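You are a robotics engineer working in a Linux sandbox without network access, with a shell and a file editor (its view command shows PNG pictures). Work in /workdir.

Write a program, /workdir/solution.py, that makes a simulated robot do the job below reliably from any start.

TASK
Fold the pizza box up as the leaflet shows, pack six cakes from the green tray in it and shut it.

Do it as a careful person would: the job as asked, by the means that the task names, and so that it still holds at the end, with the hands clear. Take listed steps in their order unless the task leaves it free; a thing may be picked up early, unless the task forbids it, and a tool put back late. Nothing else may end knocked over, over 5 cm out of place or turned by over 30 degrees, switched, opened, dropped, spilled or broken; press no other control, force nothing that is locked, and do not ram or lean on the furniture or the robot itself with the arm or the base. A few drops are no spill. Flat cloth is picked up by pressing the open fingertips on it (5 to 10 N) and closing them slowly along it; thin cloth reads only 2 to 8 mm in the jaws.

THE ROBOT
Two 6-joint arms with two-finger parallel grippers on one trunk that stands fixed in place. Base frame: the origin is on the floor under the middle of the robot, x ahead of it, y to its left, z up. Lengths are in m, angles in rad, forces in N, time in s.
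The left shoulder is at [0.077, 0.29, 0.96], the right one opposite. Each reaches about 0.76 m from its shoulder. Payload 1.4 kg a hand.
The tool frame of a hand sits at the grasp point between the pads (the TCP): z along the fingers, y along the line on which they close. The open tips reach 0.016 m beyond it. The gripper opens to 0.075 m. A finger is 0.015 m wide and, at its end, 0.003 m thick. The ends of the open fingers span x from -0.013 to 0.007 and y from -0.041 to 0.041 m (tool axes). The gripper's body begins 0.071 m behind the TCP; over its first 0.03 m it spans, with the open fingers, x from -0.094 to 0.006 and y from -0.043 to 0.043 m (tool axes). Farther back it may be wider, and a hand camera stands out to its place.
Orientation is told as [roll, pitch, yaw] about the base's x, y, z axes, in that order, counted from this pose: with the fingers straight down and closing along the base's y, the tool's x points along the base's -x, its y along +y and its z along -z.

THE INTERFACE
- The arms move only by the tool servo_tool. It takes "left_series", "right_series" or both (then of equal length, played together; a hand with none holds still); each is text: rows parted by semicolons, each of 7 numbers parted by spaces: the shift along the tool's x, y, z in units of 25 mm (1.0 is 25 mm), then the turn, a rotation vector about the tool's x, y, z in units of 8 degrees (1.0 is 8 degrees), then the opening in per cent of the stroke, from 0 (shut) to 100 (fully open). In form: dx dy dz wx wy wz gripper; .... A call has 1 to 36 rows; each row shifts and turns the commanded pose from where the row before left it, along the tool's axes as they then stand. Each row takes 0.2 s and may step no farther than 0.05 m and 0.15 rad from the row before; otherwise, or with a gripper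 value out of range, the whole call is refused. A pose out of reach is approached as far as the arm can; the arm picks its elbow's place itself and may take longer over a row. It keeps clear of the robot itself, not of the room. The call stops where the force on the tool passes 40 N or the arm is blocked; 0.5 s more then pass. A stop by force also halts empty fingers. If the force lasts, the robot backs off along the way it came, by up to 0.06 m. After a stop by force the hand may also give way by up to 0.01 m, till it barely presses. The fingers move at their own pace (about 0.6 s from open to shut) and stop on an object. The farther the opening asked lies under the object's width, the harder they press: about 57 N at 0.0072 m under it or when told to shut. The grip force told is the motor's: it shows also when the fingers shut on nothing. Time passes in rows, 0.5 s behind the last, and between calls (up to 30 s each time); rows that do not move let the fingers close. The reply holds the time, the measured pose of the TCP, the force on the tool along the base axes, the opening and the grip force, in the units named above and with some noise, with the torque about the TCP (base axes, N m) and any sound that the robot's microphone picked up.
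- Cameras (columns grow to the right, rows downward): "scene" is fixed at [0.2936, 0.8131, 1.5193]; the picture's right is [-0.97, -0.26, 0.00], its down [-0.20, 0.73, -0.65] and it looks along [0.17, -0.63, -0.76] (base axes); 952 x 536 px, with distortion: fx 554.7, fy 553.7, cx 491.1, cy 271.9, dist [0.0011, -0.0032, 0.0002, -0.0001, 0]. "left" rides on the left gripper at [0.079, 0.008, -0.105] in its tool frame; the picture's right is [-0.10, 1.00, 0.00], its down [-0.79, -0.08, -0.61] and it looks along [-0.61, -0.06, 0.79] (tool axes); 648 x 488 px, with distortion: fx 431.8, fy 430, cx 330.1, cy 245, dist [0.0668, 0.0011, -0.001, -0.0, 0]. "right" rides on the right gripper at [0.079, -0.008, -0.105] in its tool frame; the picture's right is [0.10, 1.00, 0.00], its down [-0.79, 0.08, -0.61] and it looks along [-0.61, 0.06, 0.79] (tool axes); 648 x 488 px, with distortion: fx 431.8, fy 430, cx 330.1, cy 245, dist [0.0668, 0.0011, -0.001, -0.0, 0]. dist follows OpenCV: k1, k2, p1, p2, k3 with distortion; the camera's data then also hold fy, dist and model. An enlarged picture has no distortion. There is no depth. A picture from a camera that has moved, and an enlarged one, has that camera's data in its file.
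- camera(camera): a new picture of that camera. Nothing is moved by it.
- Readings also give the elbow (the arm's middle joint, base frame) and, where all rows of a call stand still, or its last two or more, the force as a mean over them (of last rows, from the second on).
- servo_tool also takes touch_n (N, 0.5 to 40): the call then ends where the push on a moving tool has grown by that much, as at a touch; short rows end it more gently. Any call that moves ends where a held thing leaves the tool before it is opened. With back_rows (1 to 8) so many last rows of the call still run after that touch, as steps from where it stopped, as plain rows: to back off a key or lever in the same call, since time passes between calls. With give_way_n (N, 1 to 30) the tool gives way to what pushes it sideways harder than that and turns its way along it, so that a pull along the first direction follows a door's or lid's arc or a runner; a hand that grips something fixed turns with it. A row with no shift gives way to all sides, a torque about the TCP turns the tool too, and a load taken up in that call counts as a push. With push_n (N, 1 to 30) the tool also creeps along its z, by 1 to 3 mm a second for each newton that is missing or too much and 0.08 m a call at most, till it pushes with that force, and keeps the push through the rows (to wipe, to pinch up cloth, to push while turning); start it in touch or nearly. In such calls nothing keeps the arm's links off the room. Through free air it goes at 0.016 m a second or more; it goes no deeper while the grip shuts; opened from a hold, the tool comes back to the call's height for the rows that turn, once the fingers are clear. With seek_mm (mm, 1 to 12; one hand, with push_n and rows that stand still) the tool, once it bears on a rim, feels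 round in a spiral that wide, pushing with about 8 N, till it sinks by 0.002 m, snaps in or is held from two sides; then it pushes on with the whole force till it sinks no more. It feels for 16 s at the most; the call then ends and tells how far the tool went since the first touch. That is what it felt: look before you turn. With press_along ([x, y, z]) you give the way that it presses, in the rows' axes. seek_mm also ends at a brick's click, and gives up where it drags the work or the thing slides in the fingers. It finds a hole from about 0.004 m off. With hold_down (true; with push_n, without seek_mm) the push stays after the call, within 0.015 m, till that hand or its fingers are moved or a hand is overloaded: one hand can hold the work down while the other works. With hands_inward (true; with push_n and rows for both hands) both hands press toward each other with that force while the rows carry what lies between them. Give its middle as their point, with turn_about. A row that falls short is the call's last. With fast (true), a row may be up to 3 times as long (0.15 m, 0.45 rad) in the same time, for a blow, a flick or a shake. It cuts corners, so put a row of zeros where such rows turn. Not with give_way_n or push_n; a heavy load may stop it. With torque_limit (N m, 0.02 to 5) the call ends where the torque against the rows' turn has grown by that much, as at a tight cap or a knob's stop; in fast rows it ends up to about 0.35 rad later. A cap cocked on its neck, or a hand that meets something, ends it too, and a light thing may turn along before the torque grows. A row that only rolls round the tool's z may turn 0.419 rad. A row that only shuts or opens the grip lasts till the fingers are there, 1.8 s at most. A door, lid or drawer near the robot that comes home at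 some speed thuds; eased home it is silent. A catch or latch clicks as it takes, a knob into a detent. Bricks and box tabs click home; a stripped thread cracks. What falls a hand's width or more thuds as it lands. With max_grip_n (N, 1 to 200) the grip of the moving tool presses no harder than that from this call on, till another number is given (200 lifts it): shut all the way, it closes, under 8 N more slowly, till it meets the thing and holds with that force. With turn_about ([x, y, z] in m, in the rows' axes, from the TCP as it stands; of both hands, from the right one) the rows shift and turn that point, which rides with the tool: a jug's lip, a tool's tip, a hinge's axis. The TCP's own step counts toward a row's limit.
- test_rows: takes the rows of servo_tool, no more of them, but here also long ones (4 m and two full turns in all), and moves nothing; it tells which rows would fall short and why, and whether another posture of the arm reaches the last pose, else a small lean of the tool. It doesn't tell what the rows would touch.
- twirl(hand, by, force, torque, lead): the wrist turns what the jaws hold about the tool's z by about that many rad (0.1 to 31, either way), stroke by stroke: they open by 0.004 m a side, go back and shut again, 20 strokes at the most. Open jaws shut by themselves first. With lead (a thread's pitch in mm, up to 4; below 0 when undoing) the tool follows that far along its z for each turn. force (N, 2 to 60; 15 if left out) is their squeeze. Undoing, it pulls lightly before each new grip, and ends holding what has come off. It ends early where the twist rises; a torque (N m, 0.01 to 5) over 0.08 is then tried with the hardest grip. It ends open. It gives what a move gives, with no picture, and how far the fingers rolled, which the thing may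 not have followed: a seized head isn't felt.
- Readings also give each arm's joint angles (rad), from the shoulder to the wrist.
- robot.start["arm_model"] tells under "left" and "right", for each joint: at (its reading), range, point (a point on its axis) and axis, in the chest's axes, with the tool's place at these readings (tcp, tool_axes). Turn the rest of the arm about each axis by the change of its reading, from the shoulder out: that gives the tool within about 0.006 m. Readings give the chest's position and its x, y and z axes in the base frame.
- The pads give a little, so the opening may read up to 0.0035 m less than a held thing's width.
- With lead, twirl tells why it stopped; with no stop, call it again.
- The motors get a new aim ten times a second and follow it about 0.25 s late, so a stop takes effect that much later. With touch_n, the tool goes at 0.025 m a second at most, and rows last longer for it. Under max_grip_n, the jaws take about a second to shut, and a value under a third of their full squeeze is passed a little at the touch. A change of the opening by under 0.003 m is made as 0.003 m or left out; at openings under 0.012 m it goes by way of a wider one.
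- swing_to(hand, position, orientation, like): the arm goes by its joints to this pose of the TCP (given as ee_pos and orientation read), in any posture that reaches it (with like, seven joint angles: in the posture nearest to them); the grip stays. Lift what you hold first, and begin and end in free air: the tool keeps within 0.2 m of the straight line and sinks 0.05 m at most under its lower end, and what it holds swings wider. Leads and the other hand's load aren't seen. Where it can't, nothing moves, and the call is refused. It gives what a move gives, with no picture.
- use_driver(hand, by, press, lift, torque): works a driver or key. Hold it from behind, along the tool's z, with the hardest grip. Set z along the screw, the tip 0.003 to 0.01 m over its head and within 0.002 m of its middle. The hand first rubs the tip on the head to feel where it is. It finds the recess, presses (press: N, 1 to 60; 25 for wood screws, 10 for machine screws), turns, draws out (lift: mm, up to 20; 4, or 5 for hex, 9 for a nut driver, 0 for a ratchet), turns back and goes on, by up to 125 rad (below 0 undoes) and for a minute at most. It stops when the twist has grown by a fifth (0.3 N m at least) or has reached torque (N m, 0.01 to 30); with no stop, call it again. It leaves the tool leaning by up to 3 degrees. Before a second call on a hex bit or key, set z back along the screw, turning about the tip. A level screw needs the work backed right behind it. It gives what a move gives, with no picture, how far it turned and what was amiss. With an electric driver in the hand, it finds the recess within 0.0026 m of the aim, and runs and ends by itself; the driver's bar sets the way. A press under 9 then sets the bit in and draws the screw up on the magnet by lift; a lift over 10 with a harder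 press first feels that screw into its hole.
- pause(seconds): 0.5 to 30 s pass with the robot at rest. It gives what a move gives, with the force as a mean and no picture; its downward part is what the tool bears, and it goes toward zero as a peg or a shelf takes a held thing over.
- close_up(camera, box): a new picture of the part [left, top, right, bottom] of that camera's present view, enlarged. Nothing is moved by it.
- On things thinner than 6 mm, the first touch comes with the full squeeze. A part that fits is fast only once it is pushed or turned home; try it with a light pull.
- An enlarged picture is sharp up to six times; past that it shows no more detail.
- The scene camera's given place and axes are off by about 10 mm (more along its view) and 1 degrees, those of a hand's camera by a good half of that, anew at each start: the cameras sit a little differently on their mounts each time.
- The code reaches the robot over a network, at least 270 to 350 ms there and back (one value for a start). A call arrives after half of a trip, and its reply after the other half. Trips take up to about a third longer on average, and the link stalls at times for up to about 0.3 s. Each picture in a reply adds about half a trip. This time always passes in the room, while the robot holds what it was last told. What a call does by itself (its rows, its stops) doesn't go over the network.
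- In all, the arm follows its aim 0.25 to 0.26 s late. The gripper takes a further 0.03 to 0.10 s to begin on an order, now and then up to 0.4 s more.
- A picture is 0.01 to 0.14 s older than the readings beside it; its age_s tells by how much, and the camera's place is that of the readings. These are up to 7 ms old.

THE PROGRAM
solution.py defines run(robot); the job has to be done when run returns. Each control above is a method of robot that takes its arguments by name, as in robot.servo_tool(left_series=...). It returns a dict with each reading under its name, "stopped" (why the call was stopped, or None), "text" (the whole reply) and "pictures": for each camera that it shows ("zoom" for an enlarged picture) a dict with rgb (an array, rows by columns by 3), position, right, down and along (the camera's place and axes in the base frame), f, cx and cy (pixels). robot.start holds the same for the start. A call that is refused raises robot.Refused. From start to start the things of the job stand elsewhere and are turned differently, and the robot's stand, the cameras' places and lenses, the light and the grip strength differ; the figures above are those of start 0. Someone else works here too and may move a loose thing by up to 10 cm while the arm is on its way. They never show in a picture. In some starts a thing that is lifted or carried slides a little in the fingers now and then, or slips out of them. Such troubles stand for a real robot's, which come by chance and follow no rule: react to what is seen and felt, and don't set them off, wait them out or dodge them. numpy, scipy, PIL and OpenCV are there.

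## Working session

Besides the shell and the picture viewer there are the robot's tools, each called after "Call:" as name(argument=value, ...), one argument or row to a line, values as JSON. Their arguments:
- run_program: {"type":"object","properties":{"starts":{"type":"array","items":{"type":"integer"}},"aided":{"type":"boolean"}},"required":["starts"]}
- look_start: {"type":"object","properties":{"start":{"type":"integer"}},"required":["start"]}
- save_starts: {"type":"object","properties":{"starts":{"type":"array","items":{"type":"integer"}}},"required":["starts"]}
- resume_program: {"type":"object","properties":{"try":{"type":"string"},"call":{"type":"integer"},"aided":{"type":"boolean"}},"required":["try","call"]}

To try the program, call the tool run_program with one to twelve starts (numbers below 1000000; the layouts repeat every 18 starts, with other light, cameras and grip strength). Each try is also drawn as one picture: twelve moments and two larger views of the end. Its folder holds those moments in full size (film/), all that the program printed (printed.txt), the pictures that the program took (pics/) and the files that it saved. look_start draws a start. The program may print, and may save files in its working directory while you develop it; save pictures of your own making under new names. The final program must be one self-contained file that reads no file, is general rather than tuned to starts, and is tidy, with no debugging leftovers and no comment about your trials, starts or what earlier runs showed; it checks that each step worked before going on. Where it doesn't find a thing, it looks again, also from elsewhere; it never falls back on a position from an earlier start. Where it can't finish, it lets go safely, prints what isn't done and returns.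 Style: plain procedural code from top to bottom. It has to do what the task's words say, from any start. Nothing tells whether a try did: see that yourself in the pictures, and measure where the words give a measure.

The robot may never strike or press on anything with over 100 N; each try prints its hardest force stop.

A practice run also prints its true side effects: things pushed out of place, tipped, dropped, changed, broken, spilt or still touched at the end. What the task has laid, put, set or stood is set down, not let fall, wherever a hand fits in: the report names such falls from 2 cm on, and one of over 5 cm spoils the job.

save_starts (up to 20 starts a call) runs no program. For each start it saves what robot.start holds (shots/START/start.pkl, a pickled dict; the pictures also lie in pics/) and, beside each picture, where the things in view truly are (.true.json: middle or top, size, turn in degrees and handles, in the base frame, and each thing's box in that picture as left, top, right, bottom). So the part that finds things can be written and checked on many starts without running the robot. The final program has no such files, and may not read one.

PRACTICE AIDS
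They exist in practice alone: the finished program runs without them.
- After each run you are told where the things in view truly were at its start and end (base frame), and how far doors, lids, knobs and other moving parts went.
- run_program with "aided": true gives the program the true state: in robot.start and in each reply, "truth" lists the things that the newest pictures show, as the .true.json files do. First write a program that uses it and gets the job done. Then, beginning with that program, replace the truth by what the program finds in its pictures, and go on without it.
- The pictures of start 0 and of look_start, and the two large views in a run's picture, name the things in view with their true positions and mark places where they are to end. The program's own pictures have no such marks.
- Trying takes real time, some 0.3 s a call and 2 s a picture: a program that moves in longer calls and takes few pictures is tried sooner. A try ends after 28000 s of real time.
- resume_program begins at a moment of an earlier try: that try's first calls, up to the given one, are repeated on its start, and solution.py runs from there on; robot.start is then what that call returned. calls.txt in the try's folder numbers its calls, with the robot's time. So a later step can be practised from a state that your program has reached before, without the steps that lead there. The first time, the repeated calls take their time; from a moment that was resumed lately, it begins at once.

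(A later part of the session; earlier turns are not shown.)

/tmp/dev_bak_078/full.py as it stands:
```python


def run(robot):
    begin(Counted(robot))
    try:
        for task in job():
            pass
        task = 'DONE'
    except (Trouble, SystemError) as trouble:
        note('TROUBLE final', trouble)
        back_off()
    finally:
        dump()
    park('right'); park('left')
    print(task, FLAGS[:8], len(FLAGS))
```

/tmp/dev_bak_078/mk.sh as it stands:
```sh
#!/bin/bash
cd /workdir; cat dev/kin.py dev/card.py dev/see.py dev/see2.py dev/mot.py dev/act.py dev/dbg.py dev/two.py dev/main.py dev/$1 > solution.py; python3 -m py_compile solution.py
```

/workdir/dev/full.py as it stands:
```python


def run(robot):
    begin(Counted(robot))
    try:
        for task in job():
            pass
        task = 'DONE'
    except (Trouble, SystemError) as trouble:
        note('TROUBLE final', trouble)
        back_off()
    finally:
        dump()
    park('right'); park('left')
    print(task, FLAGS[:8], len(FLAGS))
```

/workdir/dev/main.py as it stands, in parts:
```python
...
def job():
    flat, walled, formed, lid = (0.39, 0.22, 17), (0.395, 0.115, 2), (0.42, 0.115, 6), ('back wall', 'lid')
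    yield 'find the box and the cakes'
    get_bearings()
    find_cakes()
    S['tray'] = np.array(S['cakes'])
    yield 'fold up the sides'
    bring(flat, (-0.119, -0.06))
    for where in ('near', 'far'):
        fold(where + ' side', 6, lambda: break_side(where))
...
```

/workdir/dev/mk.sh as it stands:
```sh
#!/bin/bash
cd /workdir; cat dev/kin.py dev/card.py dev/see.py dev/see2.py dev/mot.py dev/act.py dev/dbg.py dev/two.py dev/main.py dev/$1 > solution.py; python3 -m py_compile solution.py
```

```bash
cd /workdir && time OMP_NUM_THREADS=1 python3 dev/scan.py 9 .375,.395 .13,.16,.19 -9,-4 ro,se,kn,kf,li | sed 's/room\[[^]]*\]//; s/ F-/ F/g'; grep -h -A3 "=== folding the .* back ear try" runs/07[468]*/dbg.txt | grep "^plan\|^SHIFT" | cut -c1-150
```

```text
0.38 0.13  -9  | ro  0.49 r h0.69 F18 m0.29 [-0.015, 1, 12] | se  0.20 r h0.27 F19 m0.76 [0, 48] | kn  0.39 l h0.25 F17 m0.18 [30, 12] | kf  0.35 l h0.98 F15 m0.19 [15, 12] | li  0.39 l h0.45 F18 m0.60 [-0.045, -1, -18]
0.38 0.13  -4  | ro  0.49 r h0.71 F18 m0.29 [-0.015, 1, 12] | se  0.21 r h0.20 F21 m0.80 [0, 48] | kn  0.33 l h0.23 F17 m0.05 [30, 12] | kf  0.35 l h0.98 F15 m0.26 [15, 12] | li  0.39 l h0.62 F18 m0.54 [-0.045, -1, -18]
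0.38 0.16  -9  | ro  0.46 r h0.84 F18 m0.23 [0, 1, 24] | se  0.20 r h0.34 F21 m0.75 [0, 48] | kn  0.36 l h0.07 F16 m0.32 [30, 12] | kf  0.35 l h0.79 F14 m0.34 [30, 12] | li  0.40 l h0.26 F18 m0.65 [-0.045, -1, -18]
0.38 0.16  -4  | ro  0.47 r h0.83 F18 m0.31 [-0.015, 1, 24] | se  0.22 r h0.26 F20 m0.78 [0, 48] | kn  0.33 l h0.36 F12 m0.18 [30, 12] | kf  0.34 l h0.79 F14 m0.19 [15, 12] | li  0.38 l h0.42 F16 m0.59 [-0.045, -1, -18]
0.38 0.19  -9  | ro  0.42 r h0.82 F18 m0.11 [-0.03, -1, 12] | se  0.20 r h0.41 F22 m0.60 [0, 48] | kn  0.34 l h0.22 F12 m0.19 [15, 12] | kf  0.35 l h0.59 F14 m0.32 [30, 12] | li  0.38 l h0.32 F16 m0.65 [-0.045, -1, -18]
0.38 0.19  -4  | ro  0.45 r h0.79 F18 m0.26 [0, 1, 36] | se  0.21 r h0.33 F21 m0.71 [0, 48] | kn  0.33 l h0.18 F12 m0.32 [30, 12] | kf  0.34 l h0.59 F14 m0.39 [30, 12] | li  0.37 l h0.23 F15 m0.64 [-0.045, -1, -18]
0.40 0.13  -9  | ro  0.48 r h0.96 F18 m0.29 [-0.015, 1, 18] | se  0.20 r h0.27 F20 m0.76 [-0.015, 48] | kn  0.37 l h0.15 F17 m0.20 [30, 12] | kf  0.34 l h0.88 F15 m0.17 [15, 12] | li  0.40 l h0.26 F18 m0.74 [-0.045, -1, -24]
0.40 0.13  -4  | ro  0.48 r h0.76 F18 m0.31 [-0.015, 1, 18] | se  0.22 r h0.21 F18 m0.80 [-0.015, 48] | kn  0.32 l h0.13 F17 m0.07 [30, 12] | kf  0.37 l h0.99 F13 m0.24 [15, 12] | li  0.40 l h0.28 F18 m0.67 [-0.045, -1, -24]
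0.40 0.16  -9  | ro  0.46 r h0.92 F18 m0.28 [-0.015, 1, 30] | se  0.20 r h0.34 F21 m0.75 [-0.015, 48] | kn  0.34 l h0.30 F12 m0.33 [30, 12] | kf  0.34 l h0.70 F14 m0.22 [30, 12] | li  0.38 l h0.32 F16 m0.66 [-0.045, -1, -18]
0.40 0.16  -4  | ro  0.47 r h0.91 F18 m0.28 [-0.03, 1, 24] | se  0.21 r h0.28 F19 m0.79 [-0.015, 48] | kn  0.34 l h0.26 F12 m0.19 [30, 12] | kf  0.36 l h0.95 F12 m0.18 [15, 12] | li  0.38 l h0.34 F16 m0.60 [-0.045, -1, -18]
0.40 0.19  -9  | ro  0.44 r h0.78 F18 m0.29 [0, 1, 48] | se  0.20 r h0.41 F19 m0.57 [-0.015, 48] | kn  0.32 l h0.12 F12 m0.19 [15, 12] | kf  0.34 l h0.51 F13 m0.26 [30, 12] | li  0.36 l h0.73 F12 m0.24 [-0.015, -1, 0]
0.40 0.19  -4  | ro  0.45 r h0.87 F18 m0.30 [0, 1, 42] | se  0.21 r h0.34 F21 m0.72 [-0.03, 48] | kn  0.32 l h0.08 F12 m0.33 [30, 12] | kf  0.33 l h0.50 F13 m0.30 [30, 12] | li  0.37 l h0.74 F12 m0.20 [0.015, -1, 0]
plan 0.40 left ['near back ear', 0.0, 156.0, 0.0] room25/94 m0.44 | hold [-40 -77] lean40 m0.45 apart92 card15 F-15
plan 0.38 left ['far back ear', -12.0, 156.0, 0.0] room129/33 m0.09 | hold [-80 -77] lean15 m0.32 apart72 card20 F-18
plan 0.41 left ['near back ear', 0.0, 156.0, 0.0] room17/80 m0.41 | hold [-80 -77] lean33 m0.29 apart86 card15 F-16
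plan 0.40 left ['far back ear', -12.0, 156.0, 0.0] room153/42 m0.17 | hold [-80 -77] lean21 m0.30 apart81 card20 F-18
plan 0.39 left ['near back ear', 12.0, 156.0, 0.0] room24/94 m0.46 | hold [-80 -77] lean48 m0.40 apart101 card17 F-13
plan 0.39 left ['far back ear', -12.0, 156.0, 0.0] room68/107 m0.17 | hold [-80 -77] lean28 m0.25 apart91 card20 F-14
plan 0.35 left ['near back ear', 12.0, 156.0, 90.0] room25/136 m0.16 | hold [ 20 -25] lean21 m0.13 apart55 card10 F-17
plan 0.39 left ['far back ear', 0.0, 156.0, 90.0] room136/63 m0.20 | hold [-60 -25] lean31 m1.03 apart73 card6 F-13
plan 0.30 left ['near back ear', 30.0, 156.0, 90.0] room28/157 m0.08 | hold [ 60 -25] lean31 m0.08 apart71 card13 F-13
plan 0.37 left ['far back ear', 15.0, 156.0, 90.0] room42/74 m0.17 | hold [-60 -25] lean31 m0.84 apart64 card7 F-14
real	1m6.903s
user	2m6.456s
sys	0m0.522s
```

```bash
cd /workdir && sed -i 's/(0.395, 0.115, 2), (0.42/(0.39, 0.155, -6), (0.42/' dev/main.py && awk '/^=== folding the front wall try 0/{p=1} /^=== rolling/{p=0} p' runs/078_start17/dbg.txt | cut -c1-200 | grep -v "^locate\|look\|AGAIN" | head -40; awk '/^=== packing/{p=1} p' runs/078_start8/dbg.txt | cut -c1-200 | grep -v "^locate\|look\|AGAIN" | tail -32
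```

```text
=== folding the front wall try 0 t=685 call 228 real 826 cpu 68
plan 0.40 left ['near', 0.055, -1.0, -15.0] room127/121 m0.29 | hold [  0 -99] lean31 m0.37 apart59 card16 F-14
grip t=707 box 432,231,-10/0 NBE=1 NS=92 FFE=79 | [-100   65   41] d[ 0 10  9] r[ 0  1 -1] F[-2  4  8] g2
tipped t=711 box 429,212,-10/39 FW=39 NFE=88 BW=-2 | [-99   8 125] d[ 1  5 13] r[-1  0 -2] F[-5  4  3] g2
  seen [432. 230. -10.] err [-0.2  0.7  0.1] FW 7/7 FBE -42/-14 NBE -44/-10
=== folding the front wall try 0 t=733 call 246 real 890 cpu 73
plan 0.38 right [-0.02, -1.0, 42.0] room41/72 m0.19 | hold [-15  25] lean40 m0.92 apart49 card13 F-18
table [116   5] F[1 6] t=761 box 432,230,-10/0 FW=7 BW=0 NFE=84 NBE=-10
edge [85 15] F[2 1] t=763 
half [58 74] F[3 0] t=767 
reached 95 F2 [-11  99] F[ 4 -1] t=771 
off [86 70] F[-2  0] t=774 
  seen [432. 229. -10.] err [0.4 0.6 0.1] FW 7/7 FBE -42/-14 NBE -44/-10
=== folding the front wall try 1 t=791 call 266 real 965 cpu 79
plan 0.38 right [-0.02, -1.0, 36.0] room54/107 m0.18 | hold [-15  25] lean33 m0.99 apart54 card13 F-18
table [121  -2] F[1 6] t=817 FW=1
edge [108   6] F[7 2] t=819 FW=7
half [76 70] F[8 2] t=823 IW=8 WT=9 FW=36 NFE=85 NS=89
reached 90 F2 [-2 99] F[5 1] t=827 WT=7 FW=85 NFE=89 FS=83
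off [92 67] F[-2 -1] t=830 box 432,229,-10/0 IW=1 WT=1 FW=42 NFE=85
  seen [431. 227. -10.] err [-2.2 -0.2  0.2] FW 43/42 NS 94/88 FBE -42/-14 NBE -44/-10
=== packing the cakes try 0 t=1855 call 594 real 2370 cpu 259
cake 0.549 right [ 371. -117.] 36 0 15
  cakes 1 of 6 [(0, -5)] in []
cake t=1869 box 414,181,6/0  | [ -81 -287   10] d[-1 -1 -3] r[0 0 0] F[0 0 1] g39
set t=1877  | [ 58 -22  14] d[0 1 2] r[0 0 0] F[1 0 2] g37
  cakes 4 of 5 [(0, -4), (2, -6), (2, -6), (2, -4)] in [(62, -26), (-48, 29), (-3, 28), (56, 29)]
=== packing the cakes try 0 t=1881 call 605 real 2395 cpu 260
cake 0.604 right [260. -94.] 30 45 15
  cakes 1 of 6 [(3, -3)] in []
cake t=1894 box 419,177,6/0  | [-187 -249    9] d[-3 -1 -3] r[0 1 0] F[0 0 0] g40
set t=1902  | [ -2 -25   6] d[-3 -2 -5] r[0 1 0] F[1 0 2] g39
  cakes 5 of 6 [(1, -3), (0, -2), (1, -4), (1, -4), (0, -2)] in [(2, -28), (63, -25), (-48, 30), (-3, 28), (55, 30)]
=== packing the cakes try 0 t=1906 call 616 real 2418 cpu 261
cake 0.603 right [ 307. -153.] 24 15 -15
  cakes 1 of 5 [(2, -4)] in []
cake t=1918 box 420,175,7/0  | [-151 -321   12] d[-2  0  0] r[0 1 0] F[1 0 0] g40
set t=1926  | [-56 -26  12] d[-1 -1  0] r[0 0 0] F[-1 -3  3] g39
  cakes 5 of 6 [(1, -1), (1, 0), (0, -1), (-1, -1), (0, 1)] in [(-55, -22), (0, -24), (-50, 34), (-5, 33), (53, 34)]
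  seen [419. 178.   7.] err [3.6 2.1 0.8] BW 26/24 L 40/42 FW 86/92
=== shutting the lid try 0 t=1942 call 632 real 2458 cpu 267
TIGHT route left -6
sq [ 2. 39.] [ 2 28] F[1 1] t=2010 box 415,180,7/0 BW=90 L=66
over t=2016 box 415,175,6/0 BW=85 L=71 NBE=92 FBE=89 | [-14  54  64] d[ 0 -1  0] r[0 0 0] F[2 1 0] g75 | [ -2 -93 115] d[-2  1  2] r[0 0 0] F[-1 -1  0] g36
sq [ 1. 45.] [22 46] F[1 1] t=2020 LF=67 L=75 NBE=90
sq [ 0. 43.] [12 38] F[4 2] t=2023 box 415,174,6/0 LF=89 L=78
sq [ 1. 45.] [ 8 23] F[9 0] t=2025 box 413,174,6/0 LF=116 BW=87 L=85
sq [-1. 47.] [ 7 15] F[12  6] t=2028 box 413,174,5/0 LF=129 BW=90
sq [-1. 49.] [15 18] F[ 0 -1] t=2031 box 414,171,5/0 LF=96 BW=87 L=87
sq [-2. 49.] [36 36] F[-1 -1] t=2034 LF=91
above t=2041  | [ -6 147  92] d[-2 -4  1] r[0 0 0] F[-1 -1  0] g75 | [  2 -42  90] d[ 2 -1  0] r[0 0 0] F[0 1 1] g0
home t=2044 LF=85 L=95 | [ -6 147  92] d[-2 -4  1] r[0 0 0] F[ 0 -1  1] g75 | [ -3 -45  48] d[-3 -4 -7] r[-1  1  0] F[1 0 3] g0
  seen [415. 175.   5.] err [3.  4.2 0. ] BW 89/88 L 93/95 FBE 81/90 NBE 96/90 FW 86/91
```

```bash
cd /workdir && sh dev/mk.sh full.py && timeout 500 env OMP_NUM_THREADS=1 python3 dev/mock.py '2,17'
```

```text
2 t=1515 calls 439 pics 75: front wall: LOW r 15 feel_table; front wall: LOW r 19 feel_edge; packing the cakes: ROOM r 1 settle
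17 t=1677 calls 502 pics 85: near side: SHIFT -0.03 [360. 220.  11.] [340. 220.   1.]  ; near side: ROOM l -6 travel; near side: TIGHT route r -14  ; near side: ROOM r 1 travel; far side: SHIFT -0.28 [340. 220.   1.] [370. 160.  11.]  ; far side: ROOM l -4 travel; far side: ROOM r -3 feel_table; far side: ROOM r -1 feel_edge; far side: ROOM r 2 break_side; far side: ROOM r 2 let_go; near side: ROOM r -2 feel_table; near side: ROOM r 0 feel_edge; far side: SHIFT -0.04 [370. 160.  11.] [350. 160.   6.]  ; far front ear: NEAR 16 bend_tab; far front ear: NEAR 18 lift; far front ear: CLOSE 19 let_go; far front ear: NEAR 20 let_go; rolling over the front: ROOM r -1 seat_tabs; near back ear: SHIFT 0.16 [375. 230.  -4.] [365. 200.  -4.]  ; near back ear: ROOM l 8 bend_tab; far back ear: SHIFT -0.10 [365. 200.  -4.] [325. 200.  -4.]  ; far back ear: ROOM l 3 travel; far back ear: ROOM l 5 bend_tab; far back ear: ROOM l 7 lift; near wing: ROOM r 4 settle; near wing: ROOM r -10 take_box
```

Call:
run_program(
  starts=[19,27,32,21,35,33,22,29,20,23,25,28],
  aided=true,
)

```text
start 19: the program ran to its end; ended at 2014 s after 686 calls; force stops 0; side effects: none; picture: runs/079_start19/film.png
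truly, at the start (base frame, m): pizza box middle [0.507, 0.235, 0.741], turned 19.0 degrees; cake middle [0.546, -0.131, 0.758], turned -91.0 degrees; pizza box inside top [0.506, 0.236, 0.743], turned 19.0 degrees; cake middle [0.623, -0.212, 0.758], turned -91.0 degrees; cake middle [0.467, -0.21, 0.758], turned -91.0 degrees; cake middle [0.624, -0.132, 0.758], turned -91.0 degrees; cake middle [0.468, -0.13, 0.758], turned -91.0 degrees; cake middle [0.545, -0.211, 0.758], turned -91.0 degrees; pizza box left side middle [0.387, 0.192, 0.741], turned to 0.0 degrees (shut 90.0, open 0.0); pizza box left front ear middle [0.423, 0.091, 0.741], turned to -0.0 degrees (shut 90.0, open 0.0); pizza box left back ear middle [0.351, 0.293, 0.741], turned to 0.0 degrees (shut 90.0, open 0.0); pizza box front wall middle [0.542, 0.133, 0.741], turned to -0.0 degrees (shut 90.0, open 0.0); pizza box wall top middle [0.552, 0.106, 0.741], turned to -0.0 degrees (shut 90.0, open 0.0); pizza box inner wall middle [0.561, 0.079, 0.741], turned to -0.0 degrees (shut 90.0, open 0.0); pizza box left lid wing middle [0.326, 0.396, 0.741], turned to 0.0 degrees (shut 90.0, open 0.0); pizza box back wall middle [0.471, 0.336, 0.741], turned to -0.0 degrees (shut 90.0, open 0.0)
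truly, at the end (base frame, m): pizza box left back ear middle [0.354, 0.172, 0.767], turned to 89.5 degrees (shut 90.0, open 0.0); pizza box back wall middle [0.426, 0.183, 0.767], turned to 87.6 degrees (shut 90.0, open 0.0); green tray middle [0.545, -0.171, 0.747], turned -91.0 degrees
truly, parts that move: pizza box left side turns from 90 (shut) to 0 (open) degrees: 0 at the start, -0.1 to 159.9 on the way, 89.8 at the end; pizza box left front ear turns from 90 (shut) to 0 (open) degrees: -0 at the start, -75.3 to 139.7 on the way, 89.6 at the end; pizza box left back ear turns from 90 (shut) to 0 (open) degrees: 0 at the start, -75.3 to 156.2 on the way, 89.5 at the end; pizza box front wall turns from 90 (shut) to 0 (open) degrees: -0 at the start, -5.5 to 90.6 on the way, 89.5 at the end; pizza box wall top turns from 90 (shut) to 0 (open) degrees: -0 at the start, -0.1 to 98 on the way, 82.1 at the end; pizza box inner wall turns from 90 (shut) to 0 (open) degrees: -0 at the start, -0 to 109.4 on the way, 97 at the end; pizza box left lid wing turns from 90 (shut) to 0 (open) degrees: 0 at the start, 0 to 154.8 on the way, 92 at the end; pizza box back wall turns from 90 (shut) to 0 (open) degrees: -0 at the start, -1.7 to 90.5 on the way, 87.6 at the end
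DONE ['AGAIN folding the far back ear'] 1

start 27: the program ran to its end; ended at 2279 s after 755 calls; force stops 0; side effects: none; picture: runs/079_start27/film.png
truly, at the start (base frame, m): pizza box middle [0.457, 0.042, 0.741], turned -20.0 degrees; cake middle [0.406, -0.223, 0.758], turned -116.0 degrees; pizza box inside top [0.458, 0.044, 0.743], turned -20.0 degrees; cake middle [0.547, -0.29, 0.758], turned -116.0 degrees; cake middle [0.442, -0.329, 0.758], turned -116.0 degrees; cake middle [0.513, -0.363, 0.758], turned -116.0 degrees; cake middle [0.477, -0.257, 0.758], turned -116.0 degrees; cake middle [0.372, -0.295, 0.758], turned -116.0 degrees; pizza box left front ear middle [0.3, -0.014, 0.741], turned to -0.0 degrees (shut 90.0, open 0.0); pizza box left side middle [0.338, 0.086, 0.741], turned to 0.0 degrees (shut 90.0, open 0.0); pizza box front wall middle [0.42, -0.059, 0.741], turned to -0.0 degrees (shut 90.0, open 0.0); pizza box left back ear middle [0.375, 0.186, 0.741], turned to 0.0 degrees (shut 90.0, open 0.0); pizza box wall top middle [0.409, -0.086, 0.741], turned to -0.0 degrees (shut 90.0, open 0.0); pizza box inner wall middle [0.4, -0.112, 0.741], turned to -0.0 degrees (shut 90.0, open 0.0); pizza box back wall middle [0.494, 0.143, 0.741], turned to -0.0 degrees (shut 90.0, open 0.0); green tray middle [0.459, -0.293, 0.747], turned -116.0 degrees
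truly, at the end (base frame, m): pizza box middle [0.404, 0.155, 0.741], turned 9.0 degrees; cake middle [0.463, 0.201, 0.757], turned -90.0 degrees; pizza box inside top [0.404, 0.157, 0.743], turned 9.0 degrees; cake middle [0.404, 0.19, 0.757], turned -84.0 degrees; cake middle [0.346, 0.182, 0.757], turned -58.0 degrees; cake middle [0.465, 0.138, 0.757], turned -63.0 degrees; cake middle [0.41, 0.132, 0.757], turned -60.0 degrees; cake middle [0.352, 0.12, 0.757], turned -142.0 degrees; pizza box lid flap middle [0.361, 0.432, 0.815], turned to 65.3 degrees (shut 90.0, open 0.0); pizza box left lid wing middle [0.277, 0.34, 0.79], turned to 91.9 degrees (shut 90.0, open 0.0); pizza box lid middle [0.372, 0.358, 0.77], turned to 11.9 degrees (shut 90.0, open 0.0); green tray middle [0.459, -0.293, 0.747], turned -116.0 degrees; pizza box right lid wing middle [0.468, 0.37, 0.79], turned to 91.4 degrees (shut 90.0, open 0.0); pizza box left back ear middle [0.32, 0.22, 0.767], turned to 93.0 degrees (shut 90.0, open 0.0); pizza box back wall middle [0.387, 0.261, 0.744], turned to 5.9 degrees (shut 90.0, open 0.0); pizza box right back ear middle [0.464, 0.248, 0.767], turned to 81.2 degrees (shut 90.0, open 0.0)
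truly, parts that move: pizza box left front ear turns from 90 (shut) to 0 (open) degrees: -0 at the start, -75.7 to 139.4 on the way, 89.6 at the end; pizza box left side turns from 90 (shut) to 0 (open) degrees: 0 at the start, -0.1 to 160 on the way, 90.4 at the end; pizza box front wall turns from 90 (shut) to 0 (open) degrees: -0 at the start, -6.9 to 90.6 on the way, 89.4 at the end; pizza box left back ear turns from 90 (shut) to 0 (open) degrees: 0 at the start, -56.7 to 156.6 on the way, 93 at the end; pizza box wall top turns from 90 (shut) to 0 (open) degrees: -0 at the start, -0.4 to 98 on the way, 85.3 at the end; pizza box inner wall turns from 90 (shut) to 0 (open) degrees: -0 at the start, -0.2 to 109.6 on the way, 93.9 at the end; pizza box back wall turns from 90 (shut) to 0 (open) degrees: -0 at the start, -1.7 to 69.6 on the way, 5.9 at the end; pizza box right side turns from 90 (shut) to 0 (open) degrees: 0 at the start, 0 to 158.7 on the way, 89 at the end
shut the lid ['AGAIN folding the far wing', 'AGAIN shutting the lid', 'AGAIN shutting the lid', 'AGAIN shutting the lid', 'TROUBLE final shutting the lid'] 5

start 32: the program ran to its end; ended at 1929 s after 646 calls; force stops 0; side effects: none; picture: runs/079_start32/film.png
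truly, at the start (base frame, m): pizza box middle [0.398, 0.276, 0.741], turned -9.0 degrees; cake middle [0.426, -0.203, 0.758], turned 89.0 degrees; pizza box inside top [0.398, 0.277, 0.743], turned -9.0 degrees; cake middle [0.504, -0.205, 0.758], turned 89.0 degrees; cake middle [0.428, -0.123, 0.758], turned 89.0 degrees; cake middle [0.35, -0.121, 0.758], turned 89.0 degrees; cake middle [0.348, -0.201, 0.758], turned 89.0 degrees; cake middle [0.506, -0.125, 0.758], turned 89.0 degrees; pizza box wall top middle [0.376, 0.141, 0.741], turned to -0.0 degrees (shut 90.0, open 0.0); pizza box inner wall middle [0.371, 0.113, 0.741], turned to -0.0 degrees (shut 90.0, open 0.0); pizza box left front ear middle [0.255, 0.19, 0.741], turned to -0.0 degrees (shut 90.0, open 0.0); pizza box front wall middle [0.381, 0.17, 0.741], turned to -0.0 degrees (shut 90.0, open 0.0); pizza box left side middle [0.273, 0.296, 0.741], turned to 0.0 degrees (shut 90.0, open 0.0); green tray middle [0.427, -0.163, 0.747], turned 89.0 degrees; pizza box right front ear middle [0.506, 0.149, 0.741], turned to -0.0 degrees (shut 90.0, open 0.0); pizza box right side middle [0.524, 0.255, 0.741], turned to 0.0 degrees (shut 90.0, open 0.0)
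truly, at the end (base frame, m): green tray middle [0.427, -0.163, 0.747], turned 89.0 degrees; pizza box back wall middle [0.406, 0.188, 0.767], turned to 87.6 degrees (shut 90.0, open 0.0)
truly, parts that move: pizza box wall top turns from 90 (shut) to 0 (open) degrees: -0 at the start, -0.5 to 98.1 on the way, 88.6 at the end; pizza box inner wall turns from 90 (shut) to 0 (open) degrees: -0 at the start, -0.3 to 110.2 on the way, 90.6 at the end; pizza box left front ear turns from 90 (shut) to 0 (open) degrees: -0 at the start, -75.1 to 138.1 on the way, 89.6 at the end; pizza box front wall turns from 90 (shut) to 0 (open) degrees: -0 at the start, -2.8 to 90.6 on the way, 89.4 at the end; pizza box left side turns from 90 (shut) to 0 (open) degrees: 0 at the start, 0 to 159.8 on the way, 90.9 at the end; pizza box right front ear turns from 90 (shut) to 0 (open) degrees: -0 at the start, -68.8 to 133.2 on the way, 89.6 at the end; pizza box right side turns from 90 (shut) to 0 (open) degrees: 0 at the start, 0 to 158 on the way, 89.4 at the end; pizza box left back ear turns from 90 (shut) to 0 (open) degrees: 0 at the start, -52.7 to 156.7 on the way, 89.5 at the end
DONE ['AGAIN folding the far wing'] 1

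start 21: the program ran to its end; ended at 2388 s after 769 calls; force stops 0; side effects: none; picture: runs/079_start21/film.png
truly, at the start (base frame, m): pizza box middle [0.435, 0.186, 0.741], turned 6.0 degrees; cake middle [0.452, -0.251, 0.758], turned -1.0 degrees; pizza box inside top [0.435, 0.188, 0.743], turned 6.0 degrees; cake middle [0.454, -0.173, 0.758], turned -1.0 degrees; cake middle [0.376, -0.093, 0.758], turned -1.0 degrees; cake middle [0.374, -0.171, 0.758], turned -1.0 degrees; cake middle [0.372, -0.249, 0.758], turned -1.0 degrees; cake middle [0.456, -0.095, 0.758], turned -1.0 degrees; green tray middle [0.414, -0.172, 0.747], turned -1.0 degrees; pizza box left front ear middle [0.32, 0.066, 0.741], turned to -0.0 degrees (shut 90.0, open 0.0); pizza box left side middle [0.308, 0.173, 0.741], turned to 0.0 degrees (shut 90.0, open 0.0); pizza box inner wall middle [0.452, 0.023, 0.741], turned to -0.0 degrees (shut 90.0, open 0.0); pizza box front wall middle [0.446, 0.08, 0.741], turned to -0.0 degrees (shut 90.0, open 0.0); pizza box wall top middle [0.449, 0.051, 0.741], turned to -0.0 degrees (shut 90.0, open 0.0); pizza box left back ear middle [0.297, 0.279, 0.741], turned to 0.0 degrees (shut 90.0, open 0.0); pizza box back wall middle [0.424, 0.293, 0.741], turned to -0.0 degrees (shut 90.0, open 0.0)
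truly, at the end (base frame, m): green tray middle [0.414, -0.172, 0.747], turned -1.0 degrees; pizza box back wall middle [0.397, 0.204, 0.767], turned to 87.6 degrees (shut 90.0, open 0.0)
truly, parts that move: pizza box left front ear turns from 90 (shut) to 0 (open) degrees: -0 at the start, -75.7 to 139.6 on the way, 89.6 at the end; pizza box left side turns from 90 (shut) to 0 (open) degrees: 0 at the start, 0 to 160 on the way, 90.4 at the end; pizza box inner wall turns from 90 (shut) to 0 (open) degrees: -0 at the start, -0.1 to 109.3 on the way, 88.8 at the end; pizza box front wall turns from 90 (shut) to 0 (open) degrees: -0 at the start, -6.6 to 90.5 on the way, 89.4 at the end; pizza box wall top turns from 90 (shut) to 0 (open) degrees: -0 at the start, -0.3 to 98 on the way, 90.4 at the end; pizza box left back ear turns from 90 (shut) to 0 (open) degrees: 0 at the start, -52.6 to 156.6 on the way, 89.5 at the end; pizza box back wall turns from 90 (shut) to 0 (open) degrees: -0 at the start, -2.3 to 91.1 on the way, 87.6 at the end; pizza box right side turns from 90 (shut) to 0 (open) degrees: 0 at the start, 0 to 157.4 on the way, 89.4 at the end
DONE ['AGAIN folding the far back ear', 'TROUBLE the wall is not in the fingers', 'AGAIN folding the near wing', 'AGAIN folding the far wing', 'AGAIN shutting the lid', 'AGAIN shutting the lid', 'AGAIN shutting the lid'] 7

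start 35: the program ran to its end; ended at 2086 s after 674 calls; force stops 0; side effects: none; picture: runs/079_start35/film.png
truly, at the start (base frame, m): pizza box middle [0.348, 0.176, 0.741], turned -9.0 degrees; cake middle [0.471, -0.21, 0.758], turned 103.0 degrees; pizza box inside top [0.348, 0.177, 0.743], turned -9.0 degrees; cake middle [0.453, -0.132, 0.758], turned 103.0 degrees; cake middle [0.318, -0.245, 0.758], turned 103.0 degrees; cake middle [0.394, -0.228, 0.758], turned 103.0 degrees; cake middle [0.301, -0.167, 0.758], turned 103.0 degrees; cake middle [0.377, -0.15, 0.758], turned 103.0 degrees; pizza box wall top middle [0.327, 0.041, 0.741], turned to -0.0 degrees (shut 90.0, open 0.0); pizza box inner wall middle [0.323, 0.013, 0.741], turned to -0.0 degrees (shut 90.0, open 0.0); pizza box front wall middle [0.332, 0.07, 0.741], turned to -0.0 degrees (shut 90.0, open 0.0); pizza box left front ear middle [0.206, 0.089, 0.741], turned to -0.0 degrees (shut 90.0, open 0.0); green tray middle [0.386, -0.189, 0.747], turned 103.0 degrees; pizza box left side middle [0.222, 0.195, 0.741], turned to 0.0 degrees (shut 90.0, open 0.0); pizza box right front ear middle [0.457, 0.05, 0.741], turned to -0.0 degrees (shut 90.0, open 0.0); pizza box right side middle [0.474, 0.156, 0.741], turned to 0.0 degrees (shut 90.0, open 0.0)
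truly, at the end (base frame, m): pizza box middle [0.287, 0.467, 0.741], turned 40.0 degrees; cake middle [0.336, 0.501, 0.757], turned 140.0 degrees; pizza box inside top [0.285, 0.468, 0.743], turned 40.0 degrees; cake middle [0.289, 0.463, 0.757], turned 149.0 degrees; cake middle [0.246, 0.427, 0.757], turned 150.0 degrees; cake middle [0.361, 0.463, 0.757], turned -175.0 degrees; cake middle [0.32, 0.43, 0.757], turned 175.0 degrees; cake middle [0.277, 0.394, 0.757], turned 83.0 degrees; pizza box lid flap middle [0.146, 0.635, 0.881], turned to 75.0 degrees (shut 90.0, open 0.0); pizza box left lid wing middle [0.104, 0.535, 0.82], turned to 92.4 degrees (shut 90.0, open 0.0); pizza box lid middle [0.17, 0.607, 0.805], turned to 44.0 degrees (shut 90.0, open 0.0); pizza box right lid wing middle [0.252, 0.658, 0.82], turned to 92.7 degrees (shut 90.0, open 0.0); pizza box wall top middle [0.337, 0.407, 0.793], turned to 88.6 degrees (shut 90.0, open 0.0); pizza box right back ear middle [0.292, 0.575, 0.767], turned to 86.2 degrees (shut 90.0, open 0.0); pizza box left side middle [0.209, 0.402, 0.767], turned to 90.7 degrees (shut 90.0, open 0.0); pizza box back wall middle [0.218, 0.549, 0.744], turned to 5.7 degrees (shut 90.0, open 0.0)
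truly, parts that move: pizza box wall top turns from 90 (shut) to 0 (open) degrees: -0 at the start, -0.6 to 97.9 on the way, 88.6 at the end; pizza box inner wall turns from 90 (shut) to 0 (open) degrees: -0 at the start, -0.4 to 109.9 on the way, 90.6 at the end; pizza box front wall turns from 90 (shut) to 0 (open) degrees: -0 at the start, -4.8 to 90.5 on the way, 89.4 at the end; pizza box left front ear turns from 90 (shut) to 0 (open) degrees: -0 at the start, -74.9 to 138.9 on the way, 89.6 at the end; pizza box left side turns from 90 (shut) to 0 (open) degrees: 0 at the start, -0.1 to 159.8 on the way, 90.7 at the end; pizza box right front ear turns from 90 (shut) to 0 (open) degrees: -0 at the start, -72.2 to 139.4 on the way, 89.6 at the end; pizza box right side turns from 90 (shut) to 0 (open) degrees: 0 at the start, 0 to 158.9 on the way, 89.1 at the end; pizza box back wall turns from 90 (shut) to 0 (open) degrees: -0 at the start, -1.9 to 69.8 on the way, 5.7 at the end
shut the lid ['TROUBLE the box was lost from sight', 'TROUBLE final the box was lost from sight'] 2

start 33: the program ran to its end; ended at 1469 s after 502 calls; force stops 0; side effects: none; picture: runs/079_start33/film.png
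truly, at the start (base frame, m): pizza box middle [0.48, 0.308, 0.741], turned 8.0 degrees; cake middle [0.551, -0.14, 0.758], turned -9.0 degrees; pizza box inside top [0.48, 0.31, 0.743], turned 8.0 degrees; cake middle [0.564, -0.063, 0.758], turned -9.0 degrees; cake middle [0.472, -0.128, 0.758], turned -9.0 degrees; cake middle [0.576, 0.014, 0.758], turned -9.0 degrees; cake middle [0.497, 0.027, 0.758], turned -9.0 degrees; cake middle [0.485, -0.05, 0.758], turned -9.0 degrees; pizza box left front ear middle [0.37, 0.183, 0.741], turned to -0.0 degrees (shut 90.0, open 0.0); pizza box left side middle [0.354, 0.29, 0.741], turned to 0.0 degrees (shut 90.0, open 0.0); pizza box front wall middle [0.496, 0.202, 0.741], turned to -0.0 degrees (shut 90.0, open 0.0); pizza box wall top middle [0.5, 0.174, 0.741], turned to -0.0 degrees (shut 90.0, open 0.0); pizza box inner wall middle [0.504, 0.146, 0.741], turned to -0.0 degrees (shut 90.0, open 0.0); pizza box left back ear middle [0.339, 0.395, 0.741], turned to 0.0 degrees (shut 90.0, open 0.0); pizza box back wall middle [0.464, 0.414, 0.741], turned to -0.0 degrees (shut 90.0, open 0.0); pizza box right front ear middle [0.622, 0.221, 0.741], turned to -0.0 degrees (shut 90.0, open 0.0)
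truly, at the end (base frame, m): pizza box middle [0.342, 0.255, 0.741], turned -4.0 degrees; cake middle [0.552, -0.142, 0.758], turned -9.0 degrees; pizza box inside top [0.342, 0.256, 0.743], turned -4.0 degrees; cake middle [0.564, -0.065, 0.758], turned -9.0 degrees; cake middle [0.473, -0.13, 0.758], turned -9.0 degrees; cake middle [0.576, 0.012, 0.758], turned -9.0 degrees; cake middle [0.496, 0.024, 0.758], turned -9.0 degrees; cake middle [0.485, -0.053, 0.758], turned -9.0 degrees; pizza box left lid wing middle [0.24, 0.475, 0.742], turned to 0.0 degrees (shut 90.0, open 0.0); pizza box left back ear middle [0.24, 0.368, 0.767], turned to -13.7 degrees (shut 90.0, open 0.0); pizza box lid middle [0.356, 0.463, 0.741], turned to 0.0 degrees (shut 90.0, open 0.0); pizza box lid flap middle [0.363, 0.561, 0.742], turned to 0.1 degrees (shut 90.0, open 0.0); pizza box back wall middle [0.349, 0.362, 0.741], turned to -0.0 degrees (shut 90.0, open 0.0); pizza box left side middle [0.239, 0.262, 0.767], turned to 87.7 degrees (shut 90.0, open 0.0); pizza box right lid wing middle [0.473, 0.459, 0.742], turned to 0.8 degrees (shut 90.0, open 0.0); pizza box right back ear middle [0.459, 0.353, 0.767], turned to -15.1 degrees (shut 90.0, open 0.0)
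truly, parts that move: pizza box left front ear turns from 90 (shut) to 0 (open) degrees: -0 at the start, -29.8 to 138.7 on the way, 82.7 at the end; pizza box left side turns from 90 (shut) to 0 (open) degrees: 0 at the start, 0 to 147.2 on the way, 87.7 at the end; pizza box front wall turns from 90 (shut) to 0 (open) degrees: -0 at the start, -4.9 to 90.8 on the way, 33.7 at the end; pizza box wall top turns from 90 (shut) to 0 (open) degrees: -0 at the start, -0.5 to 96.6 on the way, 52.5 at the end; pizza box inner wall turns from 90 (shut) to 0 (open) degrees: -0 at the start, -1.1 to 18.4 on the way, 6.5 at the end; pizza box left back ear turns from 90 (shut) to 0 (open) degrees: 0 at the start, -14.1 to 0 on the way, -13.7 at the end; pizza box back wall turns from 90 (shut) to 0 (open) degrees: -0 at the start, -1.3 to 7.8 on the way, -0 at the end; pizza box right front ear turns from 90 (shut) to 0 (open) degrees: -0 at the start, -31.6 to 138.6 on the way, 82.6 at the end
raise the front wall and roll it over ['AGAIN rolling over the front wall', 'AGAIN rolling over the front wall', 'AGAIN rolling over the front wall', 'TROUBLE the inner wall did not go down', 'TROUBLE final rolling over the front wall'] 5

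start 22: the program ran to its end; ended at 2244 s after 739 calls; force stops 0; side effects: none; picture: runs/079_start22/film.png
truly, at the start (base frame, m): pizza box middle [0.489, 0.273, 0.741], turned -5.0 degrees; cake middle [0.54, -0.038, 0.758], turned -58.0 degrees; pizza box inside top [0.489, 0.274, 0.743], turned -5.0 degrees; cake middle [0.449, -0.188, 0.758], turned -58.0 degrees; cake middle [0.582, -0.107, 0.758], turned -58.0 degrees; cake middle [0.473, -0.079, 0.758], turned -58.0 degrees; cake middle [0.515, -0.147, 0.758], turned -58.0 degrees; cake middle [0.407, -0.12, 0.758], turned -58.0 degrees; pizza box left front ear middle [0.352, 0.177, 0.741], turned to -0.0 degrees (shut 90.0, open 0.0); green tray middle [0.494, -0.113, 0.747], turned -58.0 degrees; pizza box left side middle [0.362, 0.284, 0.741], turned to 0.0 degrees (shut 90.0, open 0.0); pizza box inner wall middle [0.474, 0.109, 0.741], turned to -0.0 degrees (shut 90.0, open 0.0); pizza box wall top middle [0.476, 0.137, 0.741], turned to -0.0 degrees (shut 90.0, open 0.0); pizza box front wall middle [0.479, 0.166, 0.741], turned to -0.0 degrees (shut 90.0, open 0.0); pizza box left back ear middle [0.372, 0.391, 0.741], turned to 0.0 degrees (shut 90.0, open 0.0); pizza box right front ear middle [0.605, 0.154, 0.741], turned to -0.0 degrees (shut 90.0, open 0.0)
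truly, at the end (base frame, m): pizza box middle [0.424, 0.123, 0.741], turned 12.0 degrees; cake middle [0.365, 0.147, 0.757], turned -23.0 degrees; cake middle [0.374, 0.089, 0.757], turned -15.0 degrees; pizza box lid middle [0.406, 0.208, 0.854], turned to 57.8 degrees (shut 90.0, open 0.0); pizza box left lid wing middle [0.315, 0.169, 0.85], turned to 91.1 degrees (shut 90.0, open 0.0); pizza box lid flap middle [0.415, 0.167, 0.939], turned to 28.5 degrees (shut 90.0, open 0.0); pizza box left back ear middle [0.336, 0.186, 0.767], turned to 89.4 degrees (shut 90.0, open 0.0); pizza box back wall middle [0.404, 0.219, 0.762], turned to 52.4 degrees (shut 90.0, open 0.0); green tray middle [0.494, -0.113, 0.747], turned -58.0 degrees
truly, parts that move: pizza box left front ear turns from 90 (shut) to 0 (open) degrees: -0 at the start, -75.4 to 139.2 on the way, 89.6 at the end; pizza box left side turns from 90 (shut) to 0 (open) degrees: 0 at the start, 0 to 159.9 on the way, 90 at the end; pizza box inner wall turns from 90 (shut) to 0 (open) degrees: -0 at the start, -0 to 109.2 on the way, 96 at the end; pizza box wall top turns from 90 (shut) to 0 (open) degrees: -0 at the start, -0.2 to 97.9 on the way, 83.2 at the end; pizza box front wall turns from 90 (shut) to 0 (open) degrees: -0 at the start, -5 to 90.6 on the way, 89.5 at the end; pizza box left back ear turns from 90 (shut) to 0 (open) degrees: 0 at the start, -75.4 to 156.6 on the way, 89.4 at the end; pizza box right front ear turns from 90 (shut) to 0 (open) degrees: -0 at the start, -21.3 to 132.8 on the way, 89.6 at the end; pizza box back wall turns from 90 (shut) to 0 (open) degrees: -0 at the start, -1.8 to 90.5 on the way, 52.4 at the end
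shut the lid ['TROUBLE the wall is not in the fingers', 'AGAIN folding the lid flap', 'AGAIN shutting the lid', 'AGAIN shutting the lid', 'AGAIN shutting the lid', 'TROUBLE final shutting the lid'] 6

start 29: the program ran to its end; ended at 1451 s after 484 calls; force stops 0; side effects: none; picture: runs/079_start29/film.png
truly, at the start (base frame, m): pizza box middle [0.358, 0.257, 0.741], turned -18.0 degrees; cake middle [0.365, -0.071, 0.758], turned -70.0 degrees; pizza box inside top [0.359, 0.259, 0.743], turned -18.0 degrees; cake middle [0.318, -0.173, 0.758], turned -70.0 degrees; cake middle [0.291, -0.098, 0.758], turned -70.0 degrees; cake middle [0.438, -0.045, 0.758], turned -70.0 degrees; cake middle [0.465, -0.12, 0.758], turned -70.0 degrees; cake middle [0.392, -0.146, 0.758], turned -70.0 degrees; green tray middle [0.378, -0.109, 0.747], turned -70.0 degrees; pizza box inner wall middle [0.306, 0.101, 0.741], turned to -0.0 degrees (shut 90.0, open 0.0); pizza box wall top middle [0.315, 0.128, 0.741], turned to -0.0 degrees (shut 90.0, open 0.0); pizza box front wall middle [0.324, 0.156, 0.741], turned to -0.0 degrees (shut 90.0, open 0.0); pizza box left front ear middle [0.204, 0.196, 0.741], turned to -0.0 degrees (shut 90.0, open 0.0); pizza box right front ear middle [0.445, 0.115, 0.741], turned to -0.0 degrees (shut 90.0, open 0.0); pizza box left side middle [0.238, 0.298, 0.741], turned to 0.0 degrees (shut 90.0, open 0.0); pizza box right side middle [0.479, 0.217, 0.741], turned to 0.0 degrees (shut 90.0, open 0.0)
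truly, at the end (base frame, m): pizza box middle [0.385, 0.159, 0.742], turned 2.0 degrees; cake middle [0.365, -0.071, 0.758], turned -70.0 degrees; pizza box inside top [0.385, 0.161, 0.743], turned 2.0 degrees; cake middle [0.318, -0.173, 0.758], turned -70.0 degrees; cake middle [0.291, -0.098, 0.758], turned -70.0 degrees; cake middle [0.438, -0.045, 0.758], turned -70.0 degrees; cake middle [0.465, -0.12, 0.758], turned -70.0 degrees; cake middle [0.392, -0.146, 0.758], turned -70.0 degrees; pizza box left lid wing middle [0.26, 0.367, 0.742], turned to 0.7 degrees (shut 90.0, open 0.0); pizza box lid flap middle [0.374, 0.466, 0.742], turned to 0.1 degrees (shut 90.0, open 0.0); pizza box lid middle [0.377, 0.368, 0.741], turned to 0.0 degrees (shut 90.0, open 0.0); pizza box left back ear middle [0.274, 0.261, 0.767], turned to -11.6 degrees (shut 90.0, open 0.0); pizza box back wall middle [0.381, 0.266, 0.742], turned to -0.0 degrees (shut 90.0, open 0.0); pizza box right lid wing middle [0.494, 0.376, 0.742], turned to 0.7 degrees (shut 90.0, open 0.0); green tray middle [0.378, -0.109, 0.747], turned -70.0 degrees; pizza box left side middle [0.284, 0.155, 0.767], turned to 90.5 degrees (shut 90.0, open 0.0)
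truly, parts that move: pizza box inner wall turns from 90 (shut) to 0 (open) degrees: -0 at the start, -0.3 to 109.8 on the way, 84.5 at the end; pizza box wall top turns from 90 (shut) to 0 (open) degrees: -0 at the start, -0.5 to 98.4 on the way, 94.7 at the end; pizza box front wall turns from 90 (shut) to 0 (open) degrees: -0 at the start, -4.1 to 90.6 on the way, 89.5 at the end; pizza box left front ear turns from 90 (shut) to 0 (open) degrees: -0 at the start, -75.2 to 139.2 on the way, 89.6 at the end; pizza box right front ear turns from 90 (shut) to 0 (open) degrees: -0 at the start, -56.8 to 134.3 on the way, 89.6 at the end; pizza box left side turns from 90 (shut) to 0 (open) degrees: 0 at the start, 0 to 159.8 on the way, 90.5 at the end; pizza box right side turns from 90 (shut) to 0 (open) degrees: 0 at the start, 0 to 154.3 on the way, 90.2 at the end; pizza box back wall turns from 90 (shut) to 0 (open) degrees: -0 at the start, -2 to 8.1 on the way, -0 at the end
raise the front wall and roll it over ['AGAIN folding the front wall', 'AGAIN folding the front wall', 'AGAIN rolling over the front wall', 'AGAIN rolling over the front wall', 'AGAIN rolling over the front wall', 'TROUBLE final rolling over the front wall'] 6

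start 20: the program ran to its end; ended at 2081 s after 687 calls; force stops 0; side effects: none; picture: runs/079_start20/film.png
truly, at the start (base frame, m): pizza box middle [0.396, 0.123, 0.741], turned 17.0 degrees; cake middle [0.274, -0.218, 0.758], turned -146.0 degrees; pizza box inside top [0.395, 0.125, 0.743], turned 17.0 degrees; cake middle [0.384, -0.237, 0.758], turned -146.0 degrees; cake middle [0.34, -0.173, 0.758], turned -146.0 degrees; cake middle [0.318, -0.282, 0.758], turned -146.0 degrees; cake middle [0.428, -0.301, 0.758], turned -146.0 degrees; cake middle [0.362, -0.346, 0.758], turned -146.0 degrees; green tray middle [0.351, -0.259, 0.747], turned -146.0 degrees; pizza box left side middle [0.274, 0.086, 0.741], turned to 0.0 degrees (shut 90.0, open 0.0); pizza box left front ear middle [0.306, -0.017, 0.741], turned to -0.0 degrees (shut 90.0, open 0.0); pizza box front wall middle [0.427, 0.021, 0.741], turned to -0.0 degrees (shut 90.0, open 0.0); pizza box left back ear middle [0.243, 0.188, 0.741], turned to 0.0 degrees (shut 90.0, open 0.0); pizza box wall top middle [0.436, -0.007, 0.741], turned to -0.0 degrees (shut 90.0, open 0.0); pizza box inner wall middle [0.444, -0.034, 0.741], turned to -0.0 degrees (shut 90.0, open 0.0); pizza box back wall middle [0.364, 0.226, 0.741], turned to -0.0 degrees (shut 90.0, open 0.0)
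truly, at the end (base frame, m): green tray middle [0.351, -0.259, 0.747], turned -146.0 degrees; pizza box left back ear middle [0.343, 0.182, 0.767], turned to 89.5 degrees (shut 90.0, open 0.0); pizza box back wall middle [0.414, 0.195, 0.767], turned to 87.6 degrees (shut 90.0, open 0.0)
truly, parts that move: pizza box left side turns from 90 (shut) to 0 (open) degrees: 0 at the start, 0 to 159.7 on the way, 90.2 at the end; pizza box left front ear turns from 90 (shut) to 0 (open) degrees: -0 at the start, -74.7 to 140.2 on the way, 89.6 at the end; pizza box front wall turns from 90 (shut) to 0 (open) degrees: -0 at the start, -6.8 to 90.6 on the way, 89.5 at the end; pizza box left back ear turns from 90 (shut) to 0 (open) degrees: 0 at the start, -74.6 to 154 on the way, 89.5 at the end; pizza box wall top turns from 90 (shut) to 0 (open) degrees: -0 at the start, -0.4 to 97.5 on the way, 85.7 at the end; pizza box inner wall turns from 90 (shut) to 0 (open) degrees: -0 at the start, -0.1 to 109.7 on the way, 93.4 at the end; pizza box back wall turns from 90 (shut) to 0 (open) degrees: -0 at the start, -2.2 to 90.5 on the way, 87.6 at the end; pizza box right side turns from 90 (shut) to 0 (open) degrees: 0 at the start, -0.1 to 159.2 on the way, 89.4 at the end
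DONE ['AGAIN folding the far side', 'AGAIN folding the far back ear', 'TROUBLE the wall is not in the fingers', 'AGAIN folding the near wing'] 4

start 23: the program ran to its end; ended at 1291 s after 433 calls; force stops 1, the hardest at 40 N; side effects: none; picture: runs/079_start23/film.png
truly, at the start (base frame, m): pizza box middle [0.493, 0.153, 0.741], turned 8.0 degrees; cake middle [0.525, -0.312, 0.758], turned 1.0 degrees; pizza box inside top [0.493, 0.155, 0.743], turned 8.0 degrees; cake middle [0.524, -0.234, 0.758], turned 1.0 degrees; cake middle [0.445, -0.313, 0.758], turned 1.0 degrees; cake middle [0.443, -0.157, 0.758], turned 1.0 degrees; cake middle [0.523, -0.156, 0.758], turned 1.0 degrees; cake middle [0.444, -0.235, 0.758], turned 1.0 degrees; pizza box left front ear middle [0.383, 0.029, 0.741], turned to -0.0 degrees (shut 90.0, open 0.0); pizza box left side middle [0.367, 0.135, 0.741], turned to 0.0 degrees (shut 90.0, open 0.0); pizza box left back ear middle [0.352, 0.241, 0.741], turned to 0.0 degrees (shut 90.0, open 0.0); pizza box front wall middle [0.508, 0.047, 0.741], turned to -0.0 degrees (shut 90.0, open 0.0); pizza box wall top middle [0.512, 0.018, 0.741], turned to -0.0 degrees (shut 90.0, open 0.0); pizza box inner wall middle [0.516, -0.01, 0.741], turned to -0.0 degrees (shut 90.0, open 0.0); pizza box back wall middle [0.478, 0.259, 0.741], turned to -0.0 degrees (shut 90.0, open 0.0); pizza box left lid wing middle [0.347, 0.347, 0.741], turned to 0.0 degrees (shut 90.0, open 0.0)
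truly, at the end (base frame, m): pizza box middle [0.393, 0.155, 0.741], turned 3.0 degrees; cake middle [0.525, -0.312, 0.758], turned 1.0 degrees; pizza box inside top [0.393, 0.157, 0.743], turned 3.0 degrees; cake middle [0.524, -0.234, 0.758], turned 1.0 degrees; cake middle [0.445, -0.313, 0.758], turned 1.0 degrees; cake middle [0.443, -0.157, 0.758], turned 1.0 degrees; cake middle [0.523, -0.156, 0.758], turned 1.0 degrees; cake middle [0.444, -0.235, 0.758], turned 1.0 degrees; pizza box left lid wing middle [0.267, 0.362, 0.742], turned to 0.1 degrees (shut 90.0, open 0.0); pizza box lid flap middle [0.379, 0.462, 0.742], turned to 0.1 degrees (shut 90.0, open 0.0); pizza box lid middle [0.383, 0.364, 0.742], turned to -0.0 degrees (shut 90.0, open 0.0); pizza box left back ear middle [0.281, 0.256, 0.767], turned to -12.3 degrees (shut 90.0, open 0.0); green tray middle [0.484, -0.235, 0.747], turned 1.0 degrees; pizza box back wall middle [0.388, 0.262, 0.742], turned to 0.0 degrees (shut 90.0, open 0.0); pizza box right lid wing middle [0.5, 0.373, 0.742], turned to 0.9 degrees (shut 90.0, open 0.0); pizza box left side middle [0.291, 0.151, 0.767], turned to 90.2 degrees (shut 90.0, open 0.0)
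truly, parts that move: pizza box left front ear turns from 90 (shut) to 0 (open) degrees: -0 at the start, -73.1 to 138 on the way, 89.6 at the end; pizza box left side turns from 90 (shut) to 0 (open) degrees: 0 at the start, -0.1 to 159.2 on the way, 90.2 at the end; pizza box left back ear turns from 90 (shut) to 0 (open) degrees: 0 at the start, -73.1 to 0 on the way, -12.3 at the end; pizza box front wall turns from 90 (shut) to 0 (open) degrees: -0 at the start, -4.6 to 90.6 on the way, 89.4 at the end; pizza box wall top turns from 90 (shut) to 0 (open) degrees: -0 at the start, -0.4 to 98.4 on the way, 89.5 at the end; pizza box inner wall turns from 90 (shut) to 0 (open) degrees: -0 at the start, -0 to 109.3 on the way, 89.7 at the end; pizza box back wall turns from 90 (shut) to 0 (open) degrees: -0 at the start, -1.7 to 8.6 on the way, 0 at the end; pizza box left lid wing turns from 90 (shut) to 0 (open) degrees: 0 at the start, 0 to 0.2 on the way, 0.1 at the end
raise the front wall and roll it over ['AGAIN rolling over the front wall', 'AGAIN rolling over the front wall', 'AGAIN rolling over the front wall', 'TROUBLE stopped in row 3 (left hand): the force on the tool ', 'TROUBLE final rolling over the front wall'] 5

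start 25: the program ran to its end; ended at 2023 s after 666 calls; force stops 0; side effects: cake tray was pushed out of place; picture: runs/079_start25/film.png
truly, at the start (base frame, m): pizza box middle [0.417, 0.197, 0.741], turned -2.0 degrees; cake middle [0.347, -0.119, 0.758], turned -135.0 degrees; pizza box inside top [0.417, 0.198, 0.743], turned -2.0 degrees; cake middle [0.402, -0.174, 0.758], turned -135.0 degrees; cake middle [0.514, -0.172, 0.758], turned -135.0 degrees; cake middle [0.403, -0.062, 0.758], turned -135.0 degrees; cake middle [0.458, -0.117, 0.758], turned -135.0 degrees; cake middle [0.458, -0.229, 0.758], turned -135.0 degrees; pizza box left front ear middle [0.287, 0.093, 0.741], turned to -0.0 degrees (shut 90.0, open 0.0); green tray middle [0.43, -0.146, 0.747], turned -135.0 degrees; pizza box inner wall middle [0.412, 0.032, 0.741], turned to -0.0 degrees (shut 90.0, open 0.0); pizza box wall top middle [0.413, 0.061, 0.741], turned to -0.0 degrees (shut 90.0, open 0.0); pizza box front wall middle [0.414, 0.089, 0.741], turned to -0.0 degrees (shut 90.0, open 0.0); pizza box left side middle [0.29, 0.2, 0.741], turned to 0.0 degrees (shut 90.0, open 0.0); pizza box left back ear middle [0.293, 0.307, 0.741], turned to 0.0 degrees (shut 90.0, open 0.0); pizza box right front ear middle [0.541, 0.086, 0.741], turned to -0.0 degrees (shut 90.0, open 0.0)
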